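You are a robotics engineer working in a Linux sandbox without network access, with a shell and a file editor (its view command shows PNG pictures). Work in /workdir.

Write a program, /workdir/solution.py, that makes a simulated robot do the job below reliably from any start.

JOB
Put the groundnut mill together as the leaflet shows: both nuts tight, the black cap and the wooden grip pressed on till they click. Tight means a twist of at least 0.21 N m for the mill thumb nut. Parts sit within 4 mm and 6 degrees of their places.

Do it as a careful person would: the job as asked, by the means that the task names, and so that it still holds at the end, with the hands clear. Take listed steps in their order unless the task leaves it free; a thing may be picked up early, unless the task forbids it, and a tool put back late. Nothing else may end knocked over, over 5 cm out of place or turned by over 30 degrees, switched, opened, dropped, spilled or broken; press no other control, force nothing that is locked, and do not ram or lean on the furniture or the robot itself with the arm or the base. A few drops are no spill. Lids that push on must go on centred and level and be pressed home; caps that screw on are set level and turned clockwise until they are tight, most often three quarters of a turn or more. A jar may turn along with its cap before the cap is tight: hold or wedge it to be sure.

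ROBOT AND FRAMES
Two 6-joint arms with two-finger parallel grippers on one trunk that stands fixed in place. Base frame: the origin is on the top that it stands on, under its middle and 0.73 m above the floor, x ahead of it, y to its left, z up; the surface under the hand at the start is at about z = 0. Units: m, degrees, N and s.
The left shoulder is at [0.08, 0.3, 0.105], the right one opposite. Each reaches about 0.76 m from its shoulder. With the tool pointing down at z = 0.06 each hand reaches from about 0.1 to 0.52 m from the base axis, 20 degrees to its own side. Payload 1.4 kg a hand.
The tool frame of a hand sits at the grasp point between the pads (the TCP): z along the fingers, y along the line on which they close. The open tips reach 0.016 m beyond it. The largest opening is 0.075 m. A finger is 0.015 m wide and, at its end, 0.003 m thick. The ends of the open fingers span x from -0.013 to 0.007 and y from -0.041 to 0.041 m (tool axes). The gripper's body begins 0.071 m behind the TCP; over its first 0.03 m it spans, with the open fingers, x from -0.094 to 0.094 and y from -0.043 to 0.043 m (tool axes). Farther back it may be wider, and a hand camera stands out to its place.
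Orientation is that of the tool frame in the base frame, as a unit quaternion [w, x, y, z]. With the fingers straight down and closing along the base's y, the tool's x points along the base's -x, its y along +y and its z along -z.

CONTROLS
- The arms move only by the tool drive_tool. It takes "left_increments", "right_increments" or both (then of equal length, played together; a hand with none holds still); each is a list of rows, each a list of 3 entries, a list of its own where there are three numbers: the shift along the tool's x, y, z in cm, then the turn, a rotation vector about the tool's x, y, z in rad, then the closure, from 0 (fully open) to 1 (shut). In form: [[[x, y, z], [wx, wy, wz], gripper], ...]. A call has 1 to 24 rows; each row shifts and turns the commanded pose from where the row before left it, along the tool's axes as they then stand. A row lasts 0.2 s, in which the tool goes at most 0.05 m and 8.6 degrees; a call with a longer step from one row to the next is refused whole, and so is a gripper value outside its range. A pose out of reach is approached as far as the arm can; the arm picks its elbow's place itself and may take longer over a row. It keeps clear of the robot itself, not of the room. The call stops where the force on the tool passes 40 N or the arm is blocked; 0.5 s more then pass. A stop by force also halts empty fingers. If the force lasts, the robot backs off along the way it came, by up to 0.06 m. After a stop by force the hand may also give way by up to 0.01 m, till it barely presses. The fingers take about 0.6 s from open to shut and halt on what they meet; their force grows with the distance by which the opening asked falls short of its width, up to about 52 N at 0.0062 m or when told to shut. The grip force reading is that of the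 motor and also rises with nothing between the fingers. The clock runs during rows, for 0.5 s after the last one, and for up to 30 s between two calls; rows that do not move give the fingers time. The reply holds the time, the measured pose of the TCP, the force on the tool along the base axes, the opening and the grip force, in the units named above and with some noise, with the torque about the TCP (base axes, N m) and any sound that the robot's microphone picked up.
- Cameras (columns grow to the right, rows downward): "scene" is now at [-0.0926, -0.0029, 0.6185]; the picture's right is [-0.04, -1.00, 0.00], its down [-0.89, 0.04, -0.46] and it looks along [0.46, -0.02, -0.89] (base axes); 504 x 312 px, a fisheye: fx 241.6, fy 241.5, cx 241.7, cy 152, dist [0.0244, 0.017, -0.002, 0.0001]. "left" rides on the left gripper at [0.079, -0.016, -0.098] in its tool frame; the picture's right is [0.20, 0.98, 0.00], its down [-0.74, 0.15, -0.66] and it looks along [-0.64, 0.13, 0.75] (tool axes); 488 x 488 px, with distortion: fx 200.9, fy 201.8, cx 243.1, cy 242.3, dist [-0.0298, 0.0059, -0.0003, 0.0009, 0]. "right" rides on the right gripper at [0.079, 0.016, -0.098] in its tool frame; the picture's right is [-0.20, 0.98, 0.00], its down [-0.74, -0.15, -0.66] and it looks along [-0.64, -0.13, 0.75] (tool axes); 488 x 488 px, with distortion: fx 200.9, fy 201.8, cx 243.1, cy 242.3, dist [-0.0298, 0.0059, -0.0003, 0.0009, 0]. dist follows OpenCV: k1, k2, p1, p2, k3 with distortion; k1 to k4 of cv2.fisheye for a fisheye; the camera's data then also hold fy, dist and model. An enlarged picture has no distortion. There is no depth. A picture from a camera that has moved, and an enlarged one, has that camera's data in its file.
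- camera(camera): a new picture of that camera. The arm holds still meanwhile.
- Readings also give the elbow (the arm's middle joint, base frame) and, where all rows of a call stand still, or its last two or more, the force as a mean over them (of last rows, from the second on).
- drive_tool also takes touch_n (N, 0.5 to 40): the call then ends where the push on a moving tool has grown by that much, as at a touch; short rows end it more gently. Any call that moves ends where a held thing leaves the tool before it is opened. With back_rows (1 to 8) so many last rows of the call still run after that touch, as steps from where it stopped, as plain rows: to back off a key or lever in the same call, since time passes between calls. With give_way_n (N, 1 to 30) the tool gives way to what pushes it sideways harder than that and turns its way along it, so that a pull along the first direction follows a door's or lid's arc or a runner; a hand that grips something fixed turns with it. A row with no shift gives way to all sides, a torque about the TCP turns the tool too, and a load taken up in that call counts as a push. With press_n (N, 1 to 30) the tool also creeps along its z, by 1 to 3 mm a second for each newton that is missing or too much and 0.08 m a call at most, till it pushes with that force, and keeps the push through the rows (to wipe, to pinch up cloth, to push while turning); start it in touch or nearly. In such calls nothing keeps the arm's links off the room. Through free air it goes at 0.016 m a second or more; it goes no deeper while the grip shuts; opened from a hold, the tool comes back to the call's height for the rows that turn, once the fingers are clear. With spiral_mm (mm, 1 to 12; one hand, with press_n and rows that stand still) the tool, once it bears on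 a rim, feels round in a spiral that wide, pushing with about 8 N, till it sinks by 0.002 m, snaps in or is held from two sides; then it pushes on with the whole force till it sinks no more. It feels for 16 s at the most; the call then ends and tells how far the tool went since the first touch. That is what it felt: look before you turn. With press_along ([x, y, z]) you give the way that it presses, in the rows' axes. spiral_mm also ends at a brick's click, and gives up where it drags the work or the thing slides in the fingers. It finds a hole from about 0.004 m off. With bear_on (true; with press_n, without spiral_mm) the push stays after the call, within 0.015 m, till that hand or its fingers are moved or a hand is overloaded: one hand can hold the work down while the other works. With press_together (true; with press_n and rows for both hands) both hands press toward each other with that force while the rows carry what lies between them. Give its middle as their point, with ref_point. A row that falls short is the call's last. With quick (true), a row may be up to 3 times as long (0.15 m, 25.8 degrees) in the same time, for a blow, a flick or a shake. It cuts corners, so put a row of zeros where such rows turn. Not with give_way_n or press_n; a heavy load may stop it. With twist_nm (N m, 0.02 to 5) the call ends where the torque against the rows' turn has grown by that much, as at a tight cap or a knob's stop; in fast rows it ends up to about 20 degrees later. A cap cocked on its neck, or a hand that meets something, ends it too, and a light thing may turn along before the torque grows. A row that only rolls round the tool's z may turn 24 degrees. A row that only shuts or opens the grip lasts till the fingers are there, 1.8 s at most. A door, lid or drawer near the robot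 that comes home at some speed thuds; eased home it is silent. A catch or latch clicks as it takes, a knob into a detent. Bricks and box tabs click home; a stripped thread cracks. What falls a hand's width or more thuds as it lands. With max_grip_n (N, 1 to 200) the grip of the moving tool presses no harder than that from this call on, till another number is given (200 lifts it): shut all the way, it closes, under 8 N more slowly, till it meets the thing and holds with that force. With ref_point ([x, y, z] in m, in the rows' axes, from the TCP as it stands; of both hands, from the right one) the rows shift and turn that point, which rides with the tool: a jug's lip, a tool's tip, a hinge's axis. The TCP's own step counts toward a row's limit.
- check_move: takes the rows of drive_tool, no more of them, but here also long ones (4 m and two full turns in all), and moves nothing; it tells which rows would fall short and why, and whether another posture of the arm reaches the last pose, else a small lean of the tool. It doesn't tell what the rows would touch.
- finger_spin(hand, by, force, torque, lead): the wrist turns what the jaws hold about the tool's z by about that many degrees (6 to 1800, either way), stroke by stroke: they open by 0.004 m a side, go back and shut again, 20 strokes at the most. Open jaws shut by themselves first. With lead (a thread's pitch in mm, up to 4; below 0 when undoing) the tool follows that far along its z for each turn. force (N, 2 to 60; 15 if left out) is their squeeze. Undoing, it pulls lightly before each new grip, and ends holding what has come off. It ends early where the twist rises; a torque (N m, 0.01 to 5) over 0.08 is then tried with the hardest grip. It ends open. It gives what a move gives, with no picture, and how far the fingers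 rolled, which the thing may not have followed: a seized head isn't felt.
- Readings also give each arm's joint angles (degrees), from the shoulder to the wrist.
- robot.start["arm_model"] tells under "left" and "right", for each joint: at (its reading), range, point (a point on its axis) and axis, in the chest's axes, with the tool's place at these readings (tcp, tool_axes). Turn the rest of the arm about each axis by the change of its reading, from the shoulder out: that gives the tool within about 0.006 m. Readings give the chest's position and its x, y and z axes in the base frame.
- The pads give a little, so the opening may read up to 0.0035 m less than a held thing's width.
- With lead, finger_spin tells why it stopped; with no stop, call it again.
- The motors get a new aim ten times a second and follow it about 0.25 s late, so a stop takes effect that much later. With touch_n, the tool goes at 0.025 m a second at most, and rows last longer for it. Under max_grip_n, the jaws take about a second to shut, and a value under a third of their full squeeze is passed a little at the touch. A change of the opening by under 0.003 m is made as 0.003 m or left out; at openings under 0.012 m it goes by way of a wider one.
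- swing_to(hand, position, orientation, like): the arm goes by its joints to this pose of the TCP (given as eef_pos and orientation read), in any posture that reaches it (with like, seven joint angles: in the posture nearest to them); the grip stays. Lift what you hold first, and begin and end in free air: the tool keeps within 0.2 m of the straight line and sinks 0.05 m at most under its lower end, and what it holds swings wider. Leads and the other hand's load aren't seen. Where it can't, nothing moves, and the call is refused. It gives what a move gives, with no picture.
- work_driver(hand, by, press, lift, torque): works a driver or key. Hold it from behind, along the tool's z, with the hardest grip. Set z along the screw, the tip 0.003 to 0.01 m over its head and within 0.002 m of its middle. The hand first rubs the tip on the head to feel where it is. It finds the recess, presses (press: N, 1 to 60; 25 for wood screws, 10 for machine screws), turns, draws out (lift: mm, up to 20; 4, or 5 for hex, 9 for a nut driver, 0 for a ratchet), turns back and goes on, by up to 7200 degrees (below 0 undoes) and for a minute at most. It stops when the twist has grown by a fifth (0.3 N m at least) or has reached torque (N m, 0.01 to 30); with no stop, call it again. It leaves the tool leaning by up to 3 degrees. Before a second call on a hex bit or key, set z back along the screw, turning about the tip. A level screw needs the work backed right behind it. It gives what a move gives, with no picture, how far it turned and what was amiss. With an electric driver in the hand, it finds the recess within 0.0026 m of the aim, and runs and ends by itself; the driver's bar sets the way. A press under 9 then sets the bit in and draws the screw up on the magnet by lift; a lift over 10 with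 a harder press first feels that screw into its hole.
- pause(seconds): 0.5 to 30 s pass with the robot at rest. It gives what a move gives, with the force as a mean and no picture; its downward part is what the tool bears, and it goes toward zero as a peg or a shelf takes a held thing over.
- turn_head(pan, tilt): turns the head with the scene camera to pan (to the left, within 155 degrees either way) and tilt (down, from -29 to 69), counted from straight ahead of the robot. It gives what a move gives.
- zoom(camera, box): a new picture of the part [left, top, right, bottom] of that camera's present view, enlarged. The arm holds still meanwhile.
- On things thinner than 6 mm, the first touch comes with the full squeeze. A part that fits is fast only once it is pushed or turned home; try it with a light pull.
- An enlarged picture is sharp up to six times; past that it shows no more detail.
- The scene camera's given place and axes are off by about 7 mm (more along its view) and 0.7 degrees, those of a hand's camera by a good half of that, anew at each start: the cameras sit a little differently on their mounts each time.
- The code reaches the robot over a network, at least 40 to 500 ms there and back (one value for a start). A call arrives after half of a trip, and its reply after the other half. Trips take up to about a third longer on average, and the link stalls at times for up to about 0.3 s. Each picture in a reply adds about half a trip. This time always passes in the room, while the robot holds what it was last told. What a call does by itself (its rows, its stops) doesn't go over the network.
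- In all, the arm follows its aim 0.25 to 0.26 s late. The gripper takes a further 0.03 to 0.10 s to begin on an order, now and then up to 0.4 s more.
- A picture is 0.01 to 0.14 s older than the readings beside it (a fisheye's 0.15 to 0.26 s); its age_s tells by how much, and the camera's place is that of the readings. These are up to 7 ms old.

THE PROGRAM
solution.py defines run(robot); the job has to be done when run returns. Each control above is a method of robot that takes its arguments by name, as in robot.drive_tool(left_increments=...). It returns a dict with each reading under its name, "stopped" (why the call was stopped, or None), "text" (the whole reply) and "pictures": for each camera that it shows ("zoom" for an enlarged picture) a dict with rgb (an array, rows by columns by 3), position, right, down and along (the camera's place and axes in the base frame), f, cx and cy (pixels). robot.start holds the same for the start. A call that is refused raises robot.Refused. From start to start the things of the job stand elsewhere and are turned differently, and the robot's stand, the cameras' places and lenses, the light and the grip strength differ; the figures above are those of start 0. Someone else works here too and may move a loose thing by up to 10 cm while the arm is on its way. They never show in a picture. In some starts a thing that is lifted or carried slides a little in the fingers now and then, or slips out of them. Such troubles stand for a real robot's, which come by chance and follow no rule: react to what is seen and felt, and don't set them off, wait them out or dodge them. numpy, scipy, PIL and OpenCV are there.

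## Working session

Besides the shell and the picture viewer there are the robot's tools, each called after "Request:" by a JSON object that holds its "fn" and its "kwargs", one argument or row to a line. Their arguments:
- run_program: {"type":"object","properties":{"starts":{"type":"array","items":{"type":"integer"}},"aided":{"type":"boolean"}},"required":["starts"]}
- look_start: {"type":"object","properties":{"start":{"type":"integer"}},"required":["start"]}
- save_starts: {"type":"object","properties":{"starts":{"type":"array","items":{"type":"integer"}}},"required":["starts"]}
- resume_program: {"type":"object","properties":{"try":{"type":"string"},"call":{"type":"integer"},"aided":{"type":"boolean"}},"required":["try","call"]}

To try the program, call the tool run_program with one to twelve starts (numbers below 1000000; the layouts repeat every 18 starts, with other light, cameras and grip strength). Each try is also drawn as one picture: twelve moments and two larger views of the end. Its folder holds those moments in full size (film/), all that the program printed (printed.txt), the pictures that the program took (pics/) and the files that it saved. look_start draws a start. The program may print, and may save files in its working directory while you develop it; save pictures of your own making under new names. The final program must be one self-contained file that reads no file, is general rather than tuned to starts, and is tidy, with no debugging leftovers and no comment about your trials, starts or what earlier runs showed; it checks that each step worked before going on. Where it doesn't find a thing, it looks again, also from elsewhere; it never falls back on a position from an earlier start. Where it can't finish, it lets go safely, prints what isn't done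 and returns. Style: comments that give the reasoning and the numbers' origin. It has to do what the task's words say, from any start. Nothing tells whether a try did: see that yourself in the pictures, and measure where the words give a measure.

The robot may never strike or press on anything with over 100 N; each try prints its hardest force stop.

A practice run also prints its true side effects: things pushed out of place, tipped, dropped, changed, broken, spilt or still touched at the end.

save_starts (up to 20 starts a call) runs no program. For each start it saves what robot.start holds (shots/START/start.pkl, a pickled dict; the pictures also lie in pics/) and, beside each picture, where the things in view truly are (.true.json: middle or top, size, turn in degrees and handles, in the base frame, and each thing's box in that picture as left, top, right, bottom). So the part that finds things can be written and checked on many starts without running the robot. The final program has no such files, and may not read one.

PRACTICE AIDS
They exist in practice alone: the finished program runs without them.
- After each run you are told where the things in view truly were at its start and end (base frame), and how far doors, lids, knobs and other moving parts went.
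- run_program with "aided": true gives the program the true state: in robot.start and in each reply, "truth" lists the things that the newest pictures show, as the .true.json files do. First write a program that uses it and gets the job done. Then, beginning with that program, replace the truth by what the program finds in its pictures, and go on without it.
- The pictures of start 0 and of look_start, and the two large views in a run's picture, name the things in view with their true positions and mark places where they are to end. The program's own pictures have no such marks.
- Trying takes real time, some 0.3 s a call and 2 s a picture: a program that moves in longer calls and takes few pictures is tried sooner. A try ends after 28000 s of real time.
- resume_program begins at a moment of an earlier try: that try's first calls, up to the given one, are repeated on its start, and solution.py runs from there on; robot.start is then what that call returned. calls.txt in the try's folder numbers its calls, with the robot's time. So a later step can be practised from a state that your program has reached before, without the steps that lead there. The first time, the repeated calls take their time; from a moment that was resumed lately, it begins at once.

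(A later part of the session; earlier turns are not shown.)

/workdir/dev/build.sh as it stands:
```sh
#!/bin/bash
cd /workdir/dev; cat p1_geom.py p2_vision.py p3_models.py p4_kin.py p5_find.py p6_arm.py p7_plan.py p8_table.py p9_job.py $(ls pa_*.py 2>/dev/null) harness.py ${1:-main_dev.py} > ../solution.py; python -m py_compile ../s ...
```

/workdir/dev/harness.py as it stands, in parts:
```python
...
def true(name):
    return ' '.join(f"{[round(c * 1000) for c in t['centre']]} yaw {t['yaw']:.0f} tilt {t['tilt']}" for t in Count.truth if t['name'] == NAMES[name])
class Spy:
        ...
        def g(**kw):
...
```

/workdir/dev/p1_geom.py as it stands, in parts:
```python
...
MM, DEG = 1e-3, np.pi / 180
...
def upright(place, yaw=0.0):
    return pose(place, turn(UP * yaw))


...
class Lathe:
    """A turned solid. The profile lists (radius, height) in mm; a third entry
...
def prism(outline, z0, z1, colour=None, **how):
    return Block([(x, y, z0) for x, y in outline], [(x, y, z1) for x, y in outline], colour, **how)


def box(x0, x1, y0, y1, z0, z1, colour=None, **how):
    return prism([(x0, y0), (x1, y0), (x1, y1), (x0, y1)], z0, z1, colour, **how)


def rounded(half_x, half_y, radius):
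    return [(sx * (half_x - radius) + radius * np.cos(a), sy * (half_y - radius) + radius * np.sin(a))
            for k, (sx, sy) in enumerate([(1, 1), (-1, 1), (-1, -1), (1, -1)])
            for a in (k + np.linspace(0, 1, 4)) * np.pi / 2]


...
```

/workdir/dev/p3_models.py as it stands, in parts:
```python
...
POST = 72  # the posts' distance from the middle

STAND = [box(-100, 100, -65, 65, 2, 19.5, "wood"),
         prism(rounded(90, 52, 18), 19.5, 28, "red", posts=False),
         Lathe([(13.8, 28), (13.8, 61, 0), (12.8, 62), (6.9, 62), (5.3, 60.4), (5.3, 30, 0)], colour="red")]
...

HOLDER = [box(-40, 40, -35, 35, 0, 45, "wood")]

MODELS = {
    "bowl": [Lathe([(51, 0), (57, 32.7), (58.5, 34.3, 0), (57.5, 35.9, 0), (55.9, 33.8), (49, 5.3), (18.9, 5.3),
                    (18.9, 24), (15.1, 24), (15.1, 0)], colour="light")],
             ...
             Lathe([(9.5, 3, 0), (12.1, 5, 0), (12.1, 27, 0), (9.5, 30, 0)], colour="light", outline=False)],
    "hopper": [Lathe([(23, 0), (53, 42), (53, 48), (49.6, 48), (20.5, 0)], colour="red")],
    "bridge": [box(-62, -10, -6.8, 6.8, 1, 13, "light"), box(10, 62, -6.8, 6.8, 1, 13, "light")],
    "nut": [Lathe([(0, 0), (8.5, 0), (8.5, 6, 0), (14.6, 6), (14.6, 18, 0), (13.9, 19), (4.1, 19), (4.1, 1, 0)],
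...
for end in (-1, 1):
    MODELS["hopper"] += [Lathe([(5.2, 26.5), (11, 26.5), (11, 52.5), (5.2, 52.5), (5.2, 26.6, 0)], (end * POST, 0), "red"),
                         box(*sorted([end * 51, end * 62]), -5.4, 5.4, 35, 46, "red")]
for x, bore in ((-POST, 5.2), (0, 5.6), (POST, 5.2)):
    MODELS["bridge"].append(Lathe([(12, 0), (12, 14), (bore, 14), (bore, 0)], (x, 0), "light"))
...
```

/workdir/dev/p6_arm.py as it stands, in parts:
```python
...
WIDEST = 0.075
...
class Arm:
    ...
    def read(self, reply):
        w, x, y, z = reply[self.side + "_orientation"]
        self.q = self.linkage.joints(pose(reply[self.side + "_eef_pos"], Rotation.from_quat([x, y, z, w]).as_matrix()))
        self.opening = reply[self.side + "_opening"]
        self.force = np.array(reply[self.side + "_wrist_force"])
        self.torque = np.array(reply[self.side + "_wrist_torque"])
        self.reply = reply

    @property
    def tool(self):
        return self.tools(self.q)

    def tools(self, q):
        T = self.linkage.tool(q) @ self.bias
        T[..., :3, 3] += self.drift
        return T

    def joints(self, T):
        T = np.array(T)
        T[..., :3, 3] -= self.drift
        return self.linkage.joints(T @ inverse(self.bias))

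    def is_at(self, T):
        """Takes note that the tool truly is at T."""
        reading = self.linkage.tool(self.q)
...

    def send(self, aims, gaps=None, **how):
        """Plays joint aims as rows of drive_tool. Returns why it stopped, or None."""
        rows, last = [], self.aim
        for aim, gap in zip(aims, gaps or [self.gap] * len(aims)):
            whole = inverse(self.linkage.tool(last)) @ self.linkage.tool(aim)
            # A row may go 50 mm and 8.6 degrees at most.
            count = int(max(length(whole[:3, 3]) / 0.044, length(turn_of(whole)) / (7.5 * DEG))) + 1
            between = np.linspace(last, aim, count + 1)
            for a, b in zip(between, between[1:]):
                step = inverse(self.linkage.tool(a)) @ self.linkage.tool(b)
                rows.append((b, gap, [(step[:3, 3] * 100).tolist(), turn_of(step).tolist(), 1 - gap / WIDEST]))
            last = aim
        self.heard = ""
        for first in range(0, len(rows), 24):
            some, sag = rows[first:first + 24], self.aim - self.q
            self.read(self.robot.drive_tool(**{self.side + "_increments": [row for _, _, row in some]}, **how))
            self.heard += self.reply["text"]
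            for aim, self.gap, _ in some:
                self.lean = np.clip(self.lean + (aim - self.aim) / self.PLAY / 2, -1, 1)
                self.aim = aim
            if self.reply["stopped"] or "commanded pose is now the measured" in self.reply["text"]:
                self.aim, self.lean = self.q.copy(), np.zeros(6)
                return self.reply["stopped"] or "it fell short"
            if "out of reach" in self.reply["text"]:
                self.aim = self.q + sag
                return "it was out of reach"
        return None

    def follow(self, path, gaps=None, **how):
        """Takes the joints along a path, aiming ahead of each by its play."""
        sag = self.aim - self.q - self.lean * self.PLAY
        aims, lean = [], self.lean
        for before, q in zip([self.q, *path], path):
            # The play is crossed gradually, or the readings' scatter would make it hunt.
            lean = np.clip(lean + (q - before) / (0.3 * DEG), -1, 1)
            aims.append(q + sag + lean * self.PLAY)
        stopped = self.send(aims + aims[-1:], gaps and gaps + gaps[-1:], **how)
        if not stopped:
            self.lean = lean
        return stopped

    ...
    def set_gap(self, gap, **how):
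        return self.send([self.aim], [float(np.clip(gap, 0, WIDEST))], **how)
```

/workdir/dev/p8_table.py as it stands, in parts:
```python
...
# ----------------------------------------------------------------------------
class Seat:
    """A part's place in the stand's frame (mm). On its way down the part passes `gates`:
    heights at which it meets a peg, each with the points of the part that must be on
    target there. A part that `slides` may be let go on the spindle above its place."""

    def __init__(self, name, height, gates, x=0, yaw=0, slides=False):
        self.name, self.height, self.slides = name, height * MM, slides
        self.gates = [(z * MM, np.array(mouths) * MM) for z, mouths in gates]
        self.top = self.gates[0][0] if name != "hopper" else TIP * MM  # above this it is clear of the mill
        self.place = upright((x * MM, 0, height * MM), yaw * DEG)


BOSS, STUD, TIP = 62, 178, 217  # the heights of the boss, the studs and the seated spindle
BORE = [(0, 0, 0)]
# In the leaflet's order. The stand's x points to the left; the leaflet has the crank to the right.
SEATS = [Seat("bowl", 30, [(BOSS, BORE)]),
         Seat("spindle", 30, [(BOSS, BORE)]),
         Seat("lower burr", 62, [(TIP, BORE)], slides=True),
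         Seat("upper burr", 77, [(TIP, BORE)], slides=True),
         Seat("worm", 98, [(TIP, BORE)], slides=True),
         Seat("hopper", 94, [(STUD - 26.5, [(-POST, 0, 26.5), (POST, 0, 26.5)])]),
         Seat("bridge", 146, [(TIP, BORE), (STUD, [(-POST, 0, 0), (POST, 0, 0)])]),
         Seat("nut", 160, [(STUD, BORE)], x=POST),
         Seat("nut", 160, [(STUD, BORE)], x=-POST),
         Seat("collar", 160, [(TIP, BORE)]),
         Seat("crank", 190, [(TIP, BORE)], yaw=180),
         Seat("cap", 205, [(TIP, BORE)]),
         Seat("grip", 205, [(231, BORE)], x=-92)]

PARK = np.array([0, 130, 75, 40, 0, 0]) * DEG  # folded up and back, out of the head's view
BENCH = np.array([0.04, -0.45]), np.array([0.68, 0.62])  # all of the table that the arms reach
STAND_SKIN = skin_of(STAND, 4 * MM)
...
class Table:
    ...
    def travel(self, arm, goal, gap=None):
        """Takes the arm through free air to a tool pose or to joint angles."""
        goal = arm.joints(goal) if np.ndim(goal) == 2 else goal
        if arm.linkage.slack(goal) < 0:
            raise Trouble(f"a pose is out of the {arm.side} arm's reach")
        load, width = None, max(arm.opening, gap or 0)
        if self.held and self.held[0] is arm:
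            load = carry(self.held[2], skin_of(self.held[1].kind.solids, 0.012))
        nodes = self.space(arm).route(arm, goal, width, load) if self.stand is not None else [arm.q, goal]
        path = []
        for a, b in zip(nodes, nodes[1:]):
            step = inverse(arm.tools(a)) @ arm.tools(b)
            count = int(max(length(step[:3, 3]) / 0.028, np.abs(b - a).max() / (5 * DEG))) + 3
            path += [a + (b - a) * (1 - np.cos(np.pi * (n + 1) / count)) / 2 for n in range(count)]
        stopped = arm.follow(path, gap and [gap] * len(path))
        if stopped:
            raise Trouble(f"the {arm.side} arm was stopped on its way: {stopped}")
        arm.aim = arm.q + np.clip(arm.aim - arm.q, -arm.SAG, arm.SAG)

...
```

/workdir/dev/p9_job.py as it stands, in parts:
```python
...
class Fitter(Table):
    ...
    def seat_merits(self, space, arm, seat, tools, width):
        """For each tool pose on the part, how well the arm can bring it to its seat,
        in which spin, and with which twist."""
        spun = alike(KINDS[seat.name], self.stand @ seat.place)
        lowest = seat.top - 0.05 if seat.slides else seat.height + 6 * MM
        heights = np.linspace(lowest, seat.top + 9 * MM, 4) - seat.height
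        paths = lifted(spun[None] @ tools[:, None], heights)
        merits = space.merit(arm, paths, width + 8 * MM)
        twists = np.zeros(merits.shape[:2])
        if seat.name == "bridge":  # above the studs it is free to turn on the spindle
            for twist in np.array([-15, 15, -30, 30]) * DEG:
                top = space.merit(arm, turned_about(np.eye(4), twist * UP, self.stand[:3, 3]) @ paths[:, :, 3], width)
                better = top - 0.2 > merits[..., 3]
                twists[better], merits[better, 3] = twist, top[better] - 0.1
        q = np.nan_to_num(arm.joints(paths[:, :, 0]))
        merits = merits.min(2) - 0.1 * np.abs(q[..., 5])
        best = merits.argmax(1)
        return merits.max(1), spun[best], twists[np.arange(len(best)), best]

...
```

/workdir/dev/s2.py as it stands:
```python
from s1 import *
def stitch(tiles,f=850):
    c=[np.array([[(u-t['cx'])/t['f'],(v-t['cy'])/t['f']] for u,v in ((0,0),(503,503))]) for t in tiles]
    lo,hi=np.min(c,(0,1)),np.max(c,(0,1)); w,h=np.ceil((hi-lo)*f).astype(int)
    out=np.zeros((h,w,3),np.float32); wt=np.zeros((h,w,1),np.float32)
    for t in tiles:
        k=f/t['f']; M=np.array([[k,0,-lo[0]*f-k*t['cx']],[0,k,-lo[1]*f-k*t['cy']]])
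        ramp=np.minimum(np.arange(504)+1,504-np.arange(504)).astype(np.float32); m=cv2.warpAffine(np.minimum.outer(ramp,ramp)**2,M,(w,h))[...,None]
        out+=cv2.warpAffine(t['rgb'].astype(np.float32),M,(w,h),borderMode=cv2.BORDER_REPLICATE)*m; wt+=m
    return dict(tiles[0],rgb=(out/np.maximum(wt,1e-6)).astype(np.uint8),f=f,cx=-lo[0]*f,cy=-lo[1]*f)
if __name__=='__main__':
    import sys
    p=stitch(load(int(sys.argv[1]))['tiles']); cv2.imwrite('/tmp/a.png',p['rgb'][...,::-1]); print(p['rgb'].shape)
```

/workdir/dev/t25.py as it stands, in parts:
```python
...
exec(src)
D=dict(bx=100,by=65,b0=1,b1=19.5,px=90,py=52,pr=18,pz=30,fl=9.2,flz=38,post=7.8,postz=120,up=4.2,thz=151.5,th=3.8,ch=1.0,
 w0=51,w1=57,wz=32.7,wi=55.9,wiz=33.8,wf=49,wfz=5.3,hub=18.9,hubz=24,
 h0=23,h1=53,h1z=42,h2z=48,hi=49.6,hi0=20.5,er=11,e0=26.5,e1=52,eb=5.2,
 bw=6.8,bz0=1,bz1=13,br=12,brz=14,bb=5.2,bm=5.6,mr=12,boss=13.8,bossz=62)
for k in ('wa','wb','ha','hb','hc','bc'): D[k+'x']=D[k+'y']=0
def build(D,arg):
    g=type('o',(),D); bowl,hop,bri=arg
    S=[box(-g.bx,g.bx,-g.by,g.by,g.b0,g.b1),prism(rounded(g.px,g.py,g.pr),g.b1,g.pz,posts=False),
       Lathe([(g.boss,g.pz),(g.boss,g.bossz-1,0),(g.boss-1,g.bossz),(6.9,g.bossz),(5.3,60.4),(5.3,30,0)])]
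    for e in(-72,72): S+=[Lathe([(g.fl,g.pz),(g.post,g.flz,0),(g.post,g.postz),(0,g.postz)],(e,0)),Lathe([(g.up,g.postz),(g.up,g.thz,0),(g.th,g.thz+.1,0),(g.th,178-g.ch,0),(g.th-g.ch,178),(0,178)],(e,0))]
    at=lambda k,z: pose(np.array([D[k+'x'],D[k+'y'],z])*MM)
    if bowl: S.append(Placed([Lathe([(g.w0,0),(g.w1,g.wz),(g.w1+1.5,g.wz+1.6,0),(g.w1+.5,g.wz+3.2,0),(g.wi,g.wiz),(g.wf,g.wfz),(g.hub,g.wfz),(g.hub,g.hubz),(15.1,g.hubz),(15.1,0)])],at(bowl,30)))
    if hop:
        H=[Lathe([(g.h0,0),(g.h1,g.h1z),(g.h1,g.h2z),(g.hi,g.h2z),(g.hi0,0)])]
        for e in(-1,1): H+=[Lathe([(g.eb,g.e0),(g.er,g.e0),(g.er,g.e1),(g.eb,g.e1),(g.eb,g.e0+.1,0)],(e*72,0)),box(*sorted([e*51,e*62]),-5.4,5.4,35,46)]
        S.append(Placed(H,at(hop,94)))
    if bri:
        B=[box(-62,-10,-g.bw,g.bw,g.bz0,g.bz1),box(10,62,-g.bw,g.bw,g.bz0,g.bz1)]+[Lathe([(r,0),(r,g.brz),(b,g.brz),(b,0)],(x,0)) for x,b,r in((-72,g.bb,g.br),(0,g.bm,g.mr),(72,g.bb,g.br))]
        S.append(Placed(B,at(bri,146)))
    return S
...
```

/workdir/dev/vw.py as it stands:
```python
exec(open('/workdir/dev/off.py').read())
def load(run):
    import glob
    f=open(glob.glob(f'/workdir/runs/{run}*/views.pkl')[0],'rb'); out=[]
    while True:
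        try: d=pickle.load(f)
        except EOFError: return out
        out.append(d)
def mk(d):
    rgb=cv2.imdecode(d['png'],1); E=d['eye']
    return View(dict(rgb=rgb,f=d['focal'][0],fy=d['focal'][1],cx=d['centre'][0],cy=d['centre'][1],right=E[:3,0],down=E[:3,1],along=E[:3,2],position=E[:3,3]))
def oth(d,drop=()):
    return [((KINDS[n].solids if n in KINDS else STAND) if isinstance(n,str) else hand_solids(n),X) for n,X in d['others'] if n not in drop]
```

View /tmp/m.png

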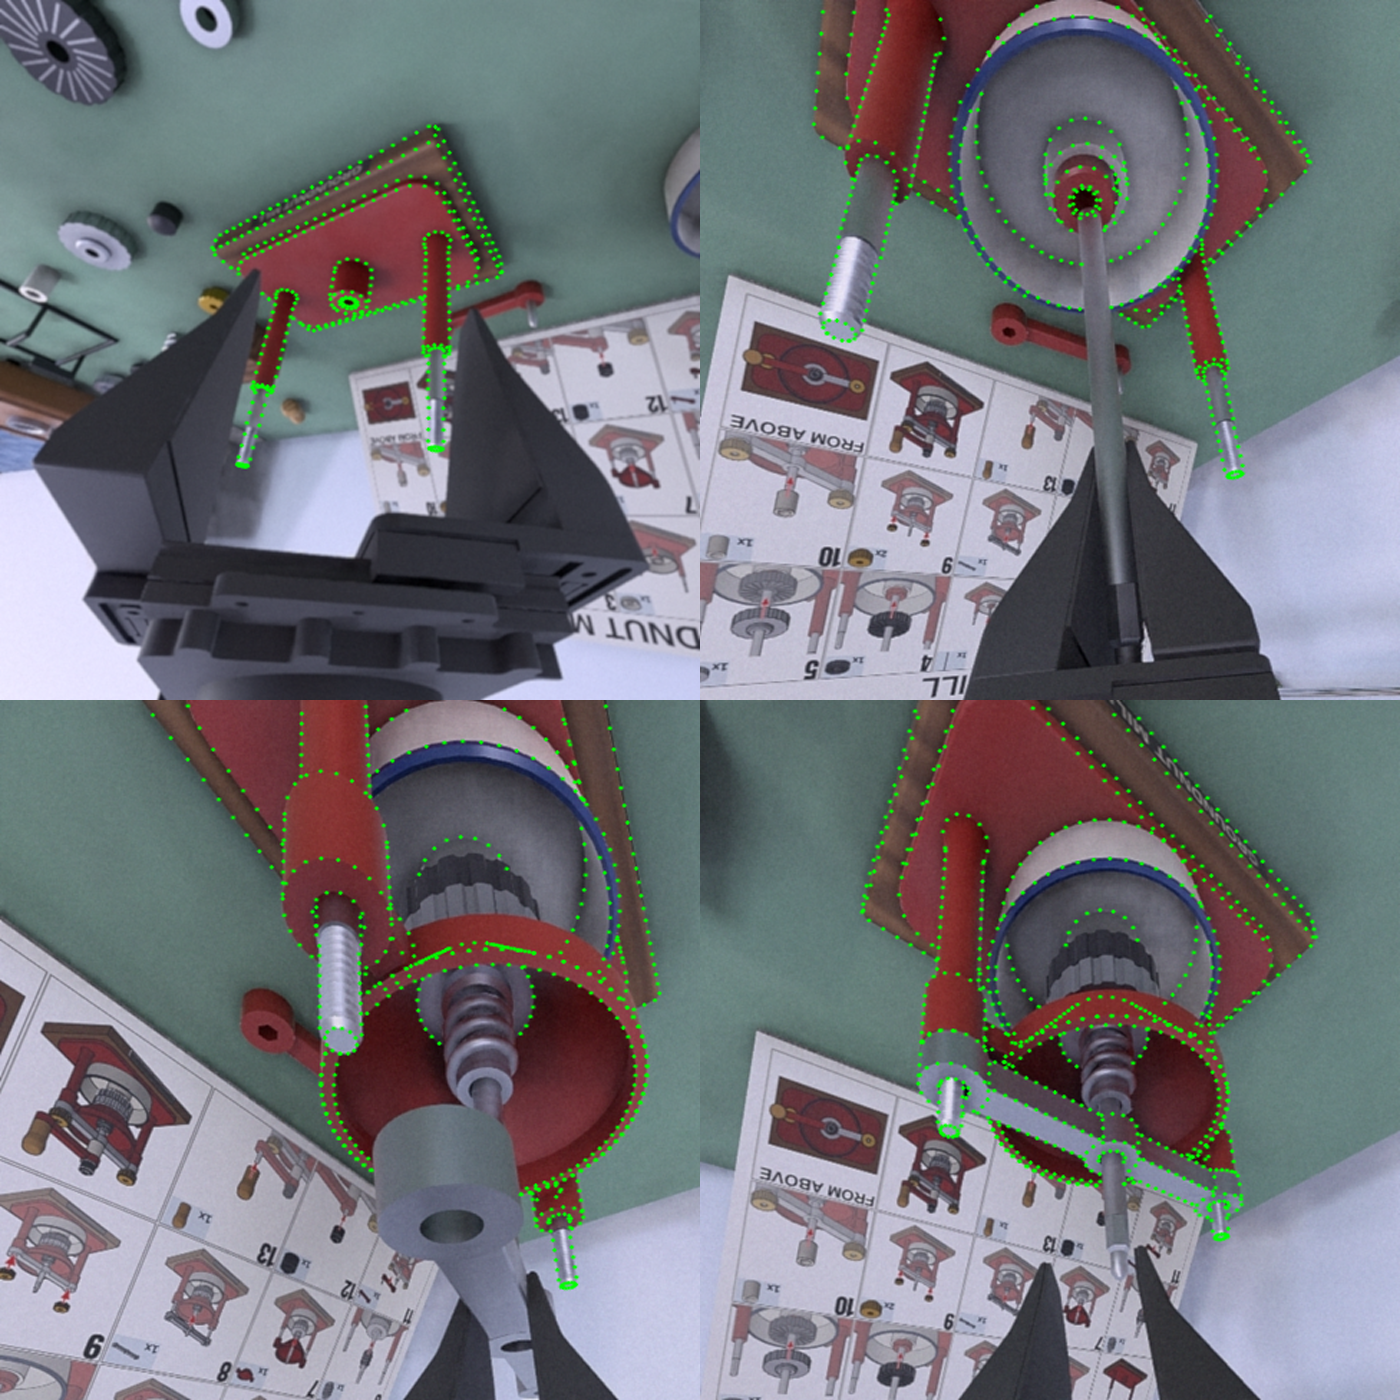

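```bash
cd /workdir/dev; python - <<'E'
s=open('t25.py').read()
s=s.replace("w0=51,w1=57,wz=32.7,wi=55.9,wiz=33.8,wf=49,wfz=5.3,hub=18.9,hubz=24,","w0=51,w1=55,wz=31,lo=57,lz=35,wi=53.5,wiz=33,wf=48.3,wfz=3.7,hub=18.5,hubz=22.3,")
s=s.replace("(g.w1,g.wz),(g.w1+1.5,g.wz+1.6,0),(g.w1+.5,g.wz+3.2,0),(g.wi,g.wiz),","(g.w1,g.wz,0),(g.lo,g.wz+.01),(g.lo,g.lz),(g.wi,g.lz+.01),")
s=s.replace("h0=23,h1=53,h1z=42,h2z=48,hi=49.6,hi0=20.5","h0=22,h1=53,h1z=37,h2z=46,hi=49.3,hiz=39,hi0=21")
s=s.replace("(g.hi,g.h2z),(g.hi0,0)","(g.hi,g.h2z),(g.hi,g.hiz),(g.hi0,0)")
s=s.replace("bx=100,by=65,b0=1,b1=19.5,px=90,py=52,pr=18,pz=30,fl=9.2,flz=38,post=7.8,postz=120,up=4.2,thz=151.5,th=3.8","bx=99.5,by=64.8,b0=3,b1=20.7,px=89.8,py=51.3,pr=18,pz=30,fl=9.3,flz=38,post=7.7,postz=120,up=4.5,thz=152.4,th=3.9").replace("boss=13.8","boss=14.8")
open('t25.py','w').write(s)
E
time python t25.py
```

```text
33
bx=99.51(0.10) by=64.82(0.07) b0=3.83(0.43) b1=20.58(0.16) px=89.78(0.09) py=51.28(0.06) pr=18.23(0.34) fl=9.35(0.12) flz=37.90(1.48) post=7.72(0.03) postz=120.30(0.12) up=4.47(0.03) thz=152.54(0.62) th=3.93(0.03) ch=0.93(0.07) w0=50.88(0.09) w1=56.07(0.22) wz=33.38(0.14) lo=56.43(0.04) lz=34.01(0.11) wi=52.78(0.05) wiz=33.00(2.00) wf=48.32(0.10) wfz=3.59(0.24) hub=18.52(0.08) hubz=22.29(0.29) h0=23.24(0.65) h1=52.91(0.07) h1z=34.08(0.22) h2z=45.99(0.14) hi=49.26(0.07) hiz=34.27(0.20) hi0=21.00(0.11) er=10.93(0.06) e0=26.02(0.35) e1=52.01(0.22) eb=5.23(0.15) bw=7.10(0.07) bz0=0.57(0.23) bz1=13.27(0.18) br=12.04(0.09) brz=13.97(0.18) bb=5.28(0.16) bm=5.87(0.17) mr=12.16(0.10) boss=14.88(0.11) bossz=61.06(0.25) wax=1.57(0.08) way=-0.01(0.09) wbx=1.58(0.05) wby=0.19(0.06) hax=0.00(2.00) hay=0.00(2.00) hbx=-0.54(0.15) hby=0.48(0.10) hcx=-0.51(0.15) hcy=0.44(0.12) bcx=0.88(0.18) bcy=-0.07(0.13) support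 [0.6  0.64 0.66 0.62 0.7  0.7  0.72 0.71 0.76 0.73 0.69 0.76 0.71 0.7  0.65 0.69 0.75 0.74 0.7  0.76 0.66 0.65 0.64 0.63 0.65 0.65 0.73 0.71 0.77 0.76 0.67 0.76 0.72]
real	0m48.179s
user	0m47.730s
sys	0m0.206s
```

View /tmp/m.png

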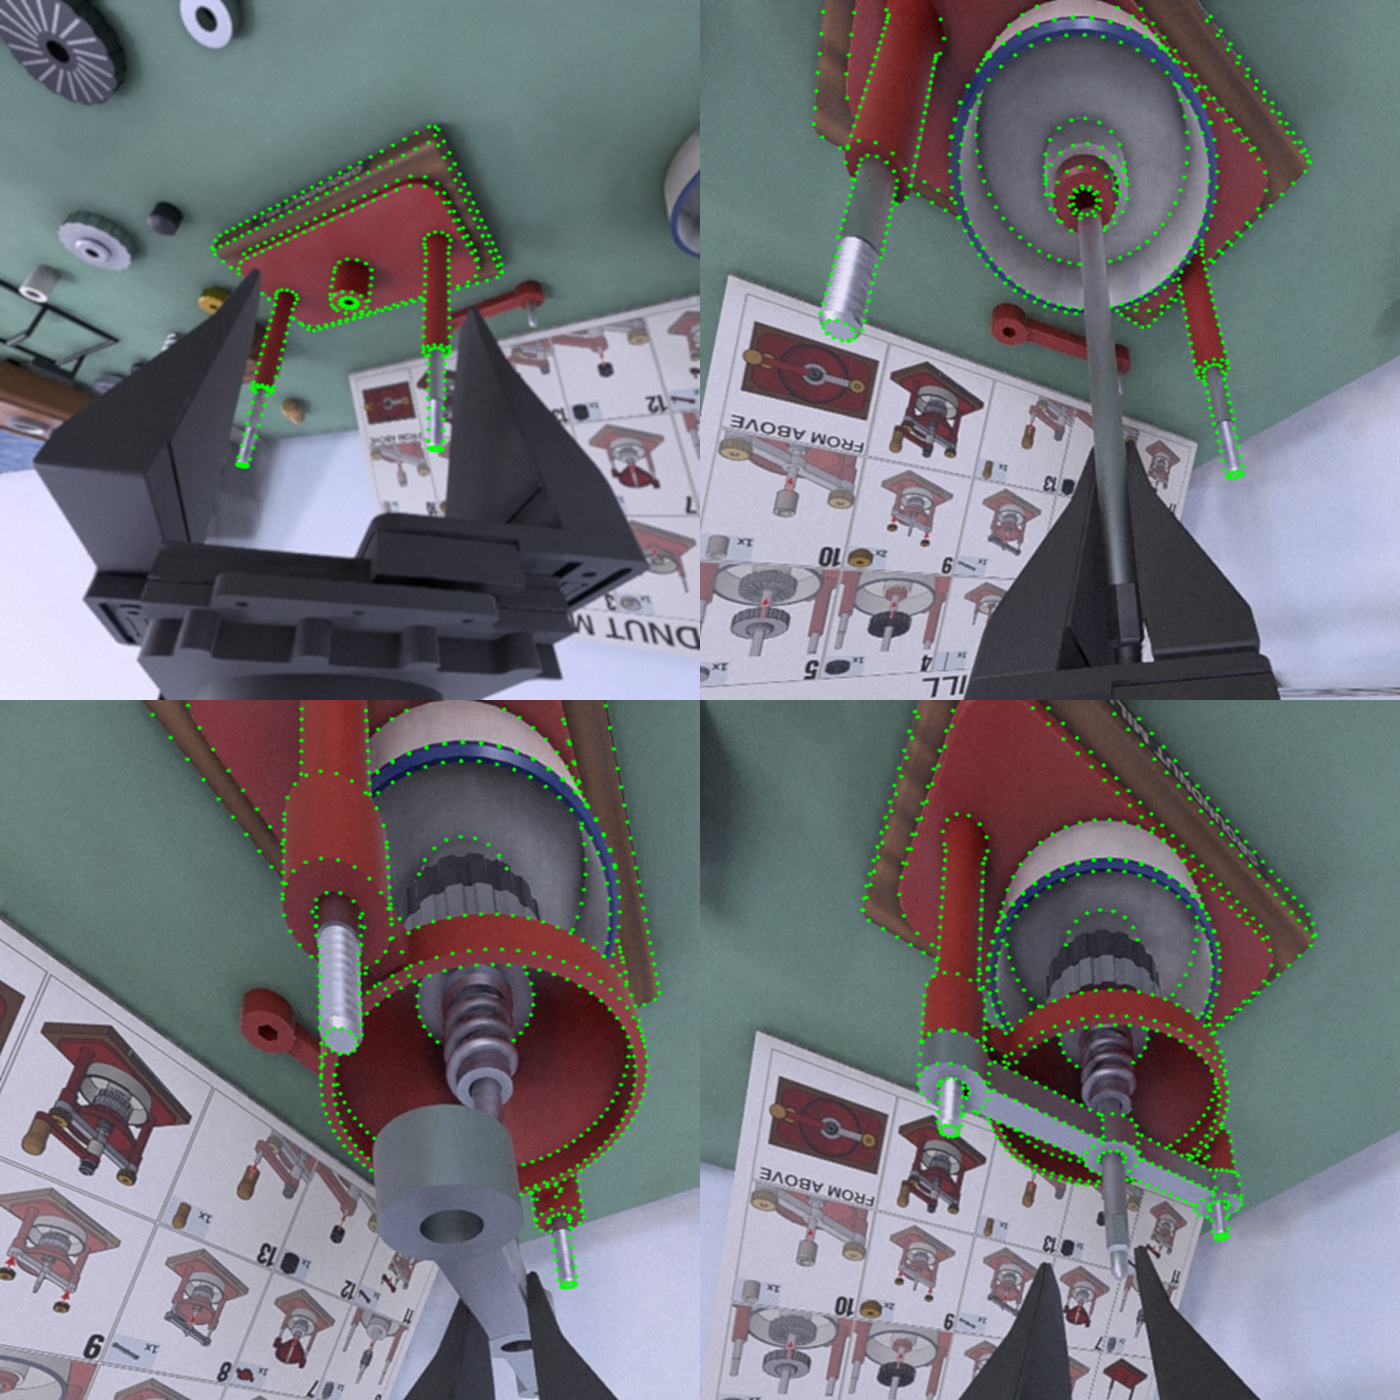

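```bash
cd /workdir/dev; python - <<'E'
s=open('p3_models.py').read()
a=s.index('STAND = ['); b=s.index('HOLDER =')
s=s[:a]+'''STAND = [box(-99.5, 99.5, -64.8, 64.8, 3.5, 20.6, "wood"),
         prism(rounded(89.8, 51.3, 18.2), 20.6, 30, "red", posts=False),
         Lathe([(14.8, 30), (14.8, 60.5, 0), (13.8, 61.5), (6.9, 61.5), (5.3, 60.4), (5.3, 30, 0)], colour="red")]
for end in (-POST, POST):
    STAND += [Lathe([(9.3, 30), (7.7, 38, 0), (7.7, 120.2), (0, 120.2)], (end, 0), "red"),
              Lathe([(4.5, 120.2), (4.5, 152.5, 0), (3.95, 152.6, 0), (3.95, 177, 0), (3, 178), (0, 178)], (end, 0))]

'''+s[b:]
a=s.index('    "bowl": ['); b=s.index('    "spindle"')
s=s[:a]+'''    "bowl": [Lathe([(50.9, 0), (56.1, 33, 0), (56.4, 34), (52.8, 34), (48.3, 3.6), (18.5, 3.6), (18.5, 22.3),
                    (16.4, 22.3), (16.4, 0)], colour="light")],
'''+s[b:]
s=s.replace('[(23, 0), (53, 42), (53, 48), (49.6, 48), (20.5, 0)]','[(23.5, 0), (52.9, 34.1), (52.9, 46), (49.3, 46), (49.3, 34.2), (21, 0)]')
s=s.replace('box(-62, -10, -6.8, 6.8, 1, 13, "light"), box(10, 62, -6.8, 6.8, 1, 13, "light")','box(-62, -10, -7.1, 7.1, 0.6, 13.3, "light"), box(10, 62, -7.1, 7.1, 0.6, 13.3, "light")')
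s=s.replace('Lathe([(5.2, 26.5), (11, 26.5), (11, 52.5), (5.2, 52.5), (5.2, 26.6, 0)]','Lathe([(5.2, 26), (11, 26), (11, 52), (5.2, 52), (5.2, 26.1, 0)]')
s=s.replace('((-POST, 5.2), (0, 5.6), (POST, 5.2))','((-POST, 5.3), (0, 5.9), (POST, 5.3))')
open('p3_models.py','w').write(s)
s=open('p8_table.py').read()
s=s.replace('[(STUD - 26.5, [(-POST, 0, 26.5), (POST, 0, 26.5)])]','[(STUD - 26, [(-POST, 0, 26), (POST, 0, 26)])]')
open('p8_table.py','w').write(s)
E
cat s4.py; cp layouts.pkl layouts_old.pkl; time python s7.py
```

```text
from s2 import *
NAMES={'paste bowl':'bowl','mill spindle':'spindle','lower burr':'lower burr','upper burr':'upper burr','feed worm':'worm','mill hopper':'hopper','bridge bar':'bridge','spacer collar':'collar','mill crank':'crank','mill thumb nut':'nut','spindle cap':'cap','crank grip':'grip','spindle holder':'holder','mill stand':'stand'}
ALL=[0,1,2,3,4,6,7,8,9,10,11,12,13,14,15,16,17]
def truths(n):
    import json
    L=load(n); seen={}
    T=list(L['truth'])
    for f in glob.glob(f'/workdir/shots/{n}/pics/*.true.json'):
        j=json.load(open(f)); T+= j if isinstance(j,list) else j.get('things',[])
    for t in T:
        if 'centre' in t: seen[(t['name'],tuple(np.round(t['centre'],2)))]=t
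    return list(seen.values())
if __name__=='__main__':
    for n in ALL:
        T=truths(n); names=[NAMES[t['name']] for t in T if t['name'] in NAMES]
        print(n,len(names),'missing',[k for k in NAMES.values() if k not in names], names.count('nut'))
    import json; print(open(glob.glob(f'/workdir/shots/3/pics/*.true.json')[0]).read()[:400])
holder      1.5/0.0 1.6/0.0 1.6/0.0 1.5/0.0 1.6/0.0 1.5/0.0 1.5/0.0 1.5/0.0 1.5/0.0 1.5/0.0 1.6/0.0 1.5/0.0 1.6/0.0 1.6/0.0 1.6/0.0 1.5/0.0 1.6/0.0
bowl        1.6/0.0 1.7/0.0 1.6/0.0 1.6/0.0 1.7/0.0 1.6/0.0 1.7/0.0 1.6/0.0 1.6/0.0 1.4/0.0 1.6/0.0 1.6/0.0 1.6/0.0 1.6/0.0 1.6/0.0 1.6/0.0 1.7/0.0
hopper      1.7/0.0 1.7/0.0 1.7/0.0 1.7/0.0 1.7/0.0 1.7/0.0 1.7/0.0 1.7/0.0 1.7/0.0 1.7/0.0 1.7/0.0 1.6/0.0 1.7/0.0 1.7/0.0 1.7/0.0 1.7/0.0 1.7/0.0
crank       1.4/0.0 1.5/0.0 1.5/0.0 1.4/0.0 1.5/0.0 1.3/0.6 1.5/0.0 1.5/0.0 1.4/0.0 1.3/0.6 1.3/0.6 1.4/0.0 1.5/0.0 1.5/0.0 1.6/0.0 1.5/0.0 1.5/0.0
bridge      1.4/0.0 1.4/0.0 1.4/0.0 1.3/0.8 1.4/0.0 1.7/0.0 1.6/0.0 1.4/0.0 1.4/0.0 1.2/0.7 1.4/0.0 1.4/0.0 1.3/0.7 1.3/0.7 1.4/0.0 1.3/0.6 1.3/0.5
nut         1.6/0.0 1.6/0.0 1.6/0.0 1.6/0.0 1.6/0.0 1.4/0.0 1.5/0.0 1.6/0.0 1.6/0.0 1.6/0.0 1.6/0.0 1.4/0.0 1.5/0.0 1.6/0.0 1.6/0.0 1.6/0.0 1.6/0.0
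grip        1.2/0.0 1.6/0.0 1.6/0.0 1.4/0.0 1.2/0.0 1.6/0.0 1.5/0.0 1.3/0.0 1.5/0.0 1.4/0.0 1.7/0.0 1.7/0.0 1.5/0.0 1.2/1.0 1.5/0.0 1.5/0.0 1.6/0.0
upper burr  1.6/0.0 1.6/0.0 1.6/1.1 1.5/1.0 1.6/0.0 1.6/1.1 1.6/1.2 1.6/1.2 1.6/0.0 1.6/1.2 1.6/0.0 1.5/1.2 1.6/1.2 1.6/1.2 1.6/1.2 1.6/1.2 1.6/0.0
lower burr  1.6/0.0 1.7/0.0 1.7/0.0 1.6/0.0 1.8/0.0 1.7/0.0 1.8/0.0 1.7/0.0 1.7/0.0 1.7/1.1 1.7/1.1 1.8/0.0 1.6/1.1 1.7/1.0 1.7/0.0 1.6/0.0 1.7/0.0
collar      1.7/0.0 1.5/0.0 1.7/0.0 1.7/0.0 1.6/0.8 1.7/0.0 1.5/0.0 1.7/0.0 1.7/0.0 1.7/0.0 1.7/0.0 1.7/0.0 1.7/0.0 1.7/0.0 1.7/0.0 1.7/0.0 1.7/0.0
worm        1.6/0.0 1.6/0.0 1.7/0.0 1.7/0.0 1.7/0.0 1.6/0.0 1.5/0.0 1.3/0.8 1.7/0.0 1.7/0.0 1.6/0.0 1.6/0.0 1.7/0.0 1.7/0.0 1.7/0.0 1.7/0.0 1.7/0.0
cap         1.6/0.0 1.6/0.0 1.6/0.0 1.6/0.0 1.6/0.0 1.5/0.0 1.5/0.0 1.6/0.0 1.2/0.6 1.5/0.0 1.0/0.6 1.5/0.0 1.6/0.0 1.6/0.0 1.7/0.0 1.5/0.0 1.7/0.0
real	1m19.880s
user	2m20.532s
sys	0m7.967s
```

```bash
cd /workdir/dev; W=200 ./lg 025 470 499 "get_bearings|see_hold|travel|   sag" | cut -c1-200; python - <<'E'
import json,glob
for n in (0,1,2,3,4,6):
    f=glob.glob(f'/workdir/shots/{n}/pics/*scene*true.json')[0]
    t=json.load(open(f)); t=t['things'] if isinstance(t,dict) else t
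    print(n,[(x['name'][:10],x.get('yaw')) for x in t if x['name'] in('mill spindle','mill crank','mill stand')])
print(t[0])
E
```

```text
[470] drive r 13 {'twist_nm': 0.3} [348.6 104.4 190.4] F [ -4 -12 -4] M [0.35 0.11 0.13] o 28.8 
[470] 
[471] NUT [(array([356., 92., 170.]), -81.0, 0)] [(array([356., 20., 89.]), -90.0)]
[472] drive r 1 [348. 103.7 190. ] F [4 5 4] M [0.06 0.03 0.04] o 41.8 
[473] drive r 13 [352.6 99. 194.9] F [0 1 2] M [ 0. -0.12 -0.08] o 41.8 
[474] drive r 1 [351.7 98.8 193.9] F [4 6 8] M [-0.18 -0.21 -0.02] o 27.1 
[475] drive r 13 {'twist_nm': 0.3} [348.4 104.2 191.9] F [-3 -8 -1] M [0.34 0.04 0.08] o 26.8 
[475] 
[476] NUT [(array([356., 92., 170.]), -144.0, 0)] [(array([356., 20., 89.]), -90.0)]
[477] drive r 1 [348.7 103. 191.5] F [-4 -9 -6] M [0.08 0. 0.08] o 41.8 
[478] drive r 13 [351.3 100.1 190.8] F [-8 -7 -6] M [ 0.02 -0.11 -0.09] o 41.8 
[479] drive r 1 [351.4 100. 190.8] F [4 4 8] M [-0.2 -0.07 -0.16] o 29.0 
[480] drive r 13 {'twist_nm': 0.3} [348.6 104.6 189.8] F [ -2 -10 -11] M [0.27 0.08 0.09] o 28.8 
[480] 
[481] NUT [(array([356., 92., 170.]), 144.0, 0)] [(array([356., 20., 89.]), -90.0)]
[482] drive r 1 [346.8 102.9 191.4] F [-3 -8 -4] M [0.1 0.02 0.07] o 41.8 
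[483] drive r 13 [353.6 99. 192.3] F [-8 -7 -5] M [ 0.03 -0.07 -0.06] o 41.8 
[484] drive r 1 [351.2 98.7 191.7] F [-9 -9 0] M [ 0.18 -0.35 -0.05] o 27.5 
[485] drive r 13 {'twist_nm': 0.3} [347.3 103.9 190.9] F [ -3 -11 -3] M [0.17 0.28 0.1 ] o 27.1 
[485] 
[486] NUT [(array([356., 92., 170.]), 81.0, 0)] [(array([356., 20., 89.]), -90.0)]
[487] drive r 1 [348.2 103.7 191.8] F [-2 -8 -5] M [0.02 0.03 0.05] o 42.0 
[488] drive r 13 [352.5 100. 192.8] F [-8 -7 -5] M [ 0. -0.08 -0.07] o 42.0 
[489] drive r 1 [351.5 99.8 192.5] F [-7 -6 -1] M [-0.05 -0.16 -0.11] o 28.8 
[490] drive r 13 {'twist_nm': 0.3} [350.6 101.6 192.6] F [-7 -7 -2] M [ 0.05 -0.07 -0.29] o 28.8 stopped in row 7 (right hand): the torque grew by the amount asked; the commanded pose is now the measu
[490] nts allow a turn about the tool's z of: [120.0, -120.0]
[491] NUT [(array([356., 92., 169.]), 51.0, 0)] [(array([356., 20., 89.]), -90.0)]
[492] drive r 1 [349.3 102.1 192.9] F [1 2 2] M [ 0.01 0. -0.06] o 41.8 
[493] drive r 6 [351.8 98.2 191.9] F [-9 -7 -6] M [ 0.04 -0.09 -0.06] o 41.8 
[494] drive r 1 [351.3 97.7 191.4] F [-4 -3 0] M [ 0.05 -0.44 -0.18] o 28.6 
[495] drive r 13 {'twist_nm': 0.44999999999999996} [349.5 98.1 192. ] F [-8 -6 -3] M [-0.03 -0.14 -0.57] o 27.3 stopped in row 6 (right hand): the torque grew by the amount asked; the commanded pose i
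[495] nts allow a turn about the tool's z of: [130.0, -110.0]
[496] NUT [(array([356., 92., 169.]), 41.0, 0)] [(array([356., 20., 89.]), -90.0)]
[497] drive r 1 [348.1 99.2 192.3] F [-2 -1 -2] M [-0.01 -0.05 -0.1 ] o 42.2 
[498] drive r 4 [350.9 98. 191.5] F [-8 -7 -6] M [ 0.05 -0.06 -0.05] o 42.2 
[499] drive r 1 [351.3 97.5 191.3] F [-1 0 2] M [-0.01 -0.45 -0.16] o 29.3 
[499] #### saved nut4
0 [('mill spind', -92.0), ('mill crank', 99.0)]
1 [('mill spind', -90.0), ('mill crank', -90.0)]
2 [('mill spind', -88.0), ('mill crank', -82.0)]
3 [('mill spind', -95.0), ('mill crank', 73.0)]
4 [('mill spind', -87.0), ('mill crank', 75.0)]
6 [('mill spind', -90.0), ('mill crank', -172.0)]
{'name': 'paste bowl', 'centre': [0.436, 0.328, 0.017], 'size': [0.112, 0.109, 0.034], 'yaw': 32.0, 'tilt': 0, 'foot_top_z': [0.0, 0.034], 'box': [108, 194, 142, 227]}
```

```bash
cd /workdir/dev; python - <<'E'
s=open('p6_arm.py').read()
s=s.replace('''    def send(self, aims, gaps=None, **how):
        """Plays joint aims as rows of drive_tool. Returns why it stopped, or None."""
        rows, last = [], self.aim
        for aim, gap in zip(aims, gaps or [self.gap] * len(aims)):
''','''    def send(self, aims, gap=None, **how):
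        """Plays joint aims as rows of drive_tool. A change of the fingers' gap comes
        first, in a row of its own. Returns why it stopped, or None."""
        gap = self.gap if gap is None else float(np.clip(gap, 0, WIDEST))
        rows, last = [], self.aim
        for aim in [self.aim] * (gap != self.gap) + list(aims):
''')
s=s.replace('''rows.append((b, gap, [(step''','''rows.append((b, [(step''')
s=s.replace('''[row for _, _, row in some]''','''[row for _, row in some]''')
s=s.replace('''            self.heard += self.reply["text"]
            for aim, self.gap, _ in some:''','''            self.heard, self.gap = self.heard + self.reply["text"], gap
            for aim, _ in some:''')
s=s.replace('''    def follow(self, path, gaps=None, **how):
        """Takes the joints along a path, aiming ahead of each by its play."""
        sag = self.aim - self.q - self.lean * self.PLAY
''','''    @property
    def sag(self):
        """How far the joints' load holds them back from their aims."""
        return self.aim - self.q - self.lean * self.PLAY

    def follow(self, path, gap=None, sag=None, **how):
        """Takes the joints along a path, aiming ahead of each by its sag and its play."""
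        sag = self.sag if sag is None else sag
''')
s=s.replace("self.send(aims + aims[-1:], gaps and gaps + gaps[-1:], **how)","self.send(aims + aims[-1:], gap, **how)")
s=s.replace("return self.send([self.aim], [float(np.clip(gap, 0, WIDEST))], **how)","return self.send([], gap, **how)")
open('p6_arm.py','w').write(s)

s=open('p8_table.py').read()
s=s.replace("arm.follow(path, gap and [gap] * len(path))","arm.follow(path, gap)")
a=s.index('class Seat:'); b=s.index('PARK =')
s=s[:a]+'''class Seat:
    """A part's place in the stand's frame (mm). On its way down the part passes `gates`:
    heights at which it meets a peg, each with the points of the part that must be on
    target there. It is let go `drop` above its place."""

    def __init__(self, name, height, gates, x=0, yaw=0, drop=2):
        self.name, self.height, self.release = name, height * MM, (height + drop) * MM
        self.gates = [(z * MM, np.array(mouths) * MM) for z, mouths in gates]
        self.top = self.gates[0][0] if name != "hopper" else TIP * MM  # above this it is clear of the mill
        self.place = upright((x * MM, 0, height * MM), yaw * DEG)


BOSS, STUD, TIP = 62, 178, 217  # the heights of the boss, the studs and the seated spindle
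BORE = [(0, 0, 0)]
# In the leaflet's order. The stand's x points to the left; the leaflet has the crank to the right.
# The hand does not fit down between the posts, so burrs and worm slide the last of their way.
SEATS = [Seat("bowl", 30, [(BOSS, BORE)]),
         Seat("spindle", 30, [(BOSS, BORE)]),
         Seat("lower burr", 62, [(TIP, BORE)], drop=70),
         Seat("upper burr", 77, [(TIP, BORE)], drop=55),
         Seat("worm", 98, [(TIP, BORE)], drop=34),
         Seat("hopper", 94, [(STUD - 26, [(-POST, 0, 26), (POST, 0, 26)])]),
         Seat("bridge", 146, [(TIP, BORE), (STUD, [(-POST, 0, 0), (POST, 0, 0)])]),
         Seat("nut", 160, [(STUD, BORE)], x=POST, drop=8),
         Seat("nut", 160, [(STUD, BORE)], x=-POST, drop=8),
         Seat("collar", 160, [(TIP, BORE)]),
         Seat("crank", 190, [(TIP, BORE)], yaw=180),
         Seat("cap", 205, [(TIP, BORE)]),
         Seat("grip", 205, [(231, BORE)], x=-92)]

'''+s[b:]
open('p8_table.py','w').write(s)

s=open('p9_job.py').read()
s=s.replace('''        lowest = seat.top - 0.05 if seat.slides else seat.height + 6 * MM
        heights = np.linspace(lowest, seat.top + 9 * MM, 4) - seat.height
''','''        heights = np.linspace(seat.release + 4 * MM, seat.top + 9 * MM, 4) - seat.height
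''')
open('p9_job.py','w').write(s)
E
grep -n "slides\|gaps" p*.py harness.py; ./lg 019 0 120 | head -60
```

```text
p9_job.py:294:        if seat.slides:
p9_job.py:303:        lowest = max(seat.top - 0.085, seat.height) if seat.slides else seat.height + 2 * MM
[50] === TAKE spindle right merit 0.98 at [ 419.16 -187.39 99.46] head 18 tilt 28 -> head 50 tilt 28 pt [ 0. 0. 125.] twist 0
[56] sight holder sup 0.79 d [-0.63 -0.07 1.23] r [ 0.05 -0.39 -0.07]
[56] see_lean spindle sup 0.62 d [0.01 0.02 0.03] r [-0.25 0.04 0.14]
[58] sight holder sup 0.82 d [ 0.09 -1.24 0.55] r [-0.17 -0.14 -0.02]
[58] see_lean spindle sup 0.65 d [0.09 0.04 0.33] r [-0.33 1.57 0.27]
[60] sight holder sup 0.80 d [-0.23 0.49 -0.35] r [-0.01 0. -0.15]
[60] see_lean spindle sup 0.65 d [0.02 0.08 0.22] r [0.07 0.58 0.24]
[67] OBS spindle origin-stand [-0.56 1.62 70.56] lean [1.02 0.88] yaw 49.7 mid [357.86 24.61 164.04] TRUE [355, 21, 165] yaw -62 tilt 0
[72] OBS spindle origin-stand [-1.05 -0.68 64.48] lean [0.04 0.37] yaw 51.1 mid [355.77 21.48 157.98] TRUE [353, 18, 158] yaw -61 tilt 1
[77] OBS spindle origin-stand [-1.62 -1.11 65.1 ] lean [0.38 0.71] yaw 51.1 mid [355.75 21.61 158.59] TRUE [353, 19, 159] yaw -62 tilt 2
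[80] OBS spindle origin-stand [-0.14 1.52 65.56] lean [ 0.17 -0.3 ] yaw 50.2 mid [356.89 22.58 159.06] TRUE [354, 20, 160] yaw -62 tilt 2
[85] OBS spindle origin-stand [ 1.93 0.09 65.07] lean [ 0.05 -0.37] yaw 49.9 mid [358.77 21.05 158.57] TRUE [356, 18, 159] yaw -63 tilt 2
[90] OBS spindle origin-stand [ 1.34 -0.5 66.79] lean [-0.11 -0.47] yaw 49.9 mid [357.92 20.29 160.28] TRUE [356, 17, 161] yaw -63 tilt 3
[93] OBS spindle origin-stand [ 0.26 -0.08 56.78] lean [1.31 0.84] yaw 49.9 mid [359.16 22.86 150.25] TRUE [357, 20, 150] yaw -63 tilt 0
[93] SUNK 5.2
[95] OBS spindle origin-stand [-1.75 -1.91 29.36] lean [0.44 0.13] yaw 50.7 mid [355.72 19.86 122.86] TRUE [354, 17, 124] yaw -63 tilt 2
[95] LOWERED -2.6
[98] #### saved 2
[98] TRUE [('bowl', '[356, 21, 47] yaw -138 tilt 0'), ('spindle', '[356, 20, 124] yaw -63 tilt 0')]
[98] === TAKE lower burr left merit 0.95 at [153.36 -37.58 7.5 ] head -70 tilt 34 -> head -40 tilt 34 pt [0. 0. 9.] twist 0
[102] Traceback (most recent call last):
 File "solution.py", line 1634, in run
 job.step(SEATS[i]); save(job, i + 1)
 ~~~~~~~~^^^^^^^^^^
 File "solution.py", line 1530, in step
 self.take(part, move)
 ~~~~~~~~~^^^^^^^^^^^^
 File "solution.py", line 1604, in take
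 log('=== TAKE', part.name, m.arm.side, 'merit %.2f' % m.merit, 'at', part.middle * 1000, f(T), '->', f(Z), 'pt', m.grasp.point * 1000, 'twist %.0f' % (m.twist / DEG)); r
 ~~~~~^^^^^^^^^^^^
 File "solution.py", line 1381, in take
 self.sight(arm, part, rough=True)
 ~~~~~~~~~~^^^^^^^^^^^^^^^^^^^^^^^
 File "solution.py", line 1412, in sight
 raise Trouble(f"the {mark.name} is not where it was")
<run_path>.Trouble: the lower burr is not where it was
```

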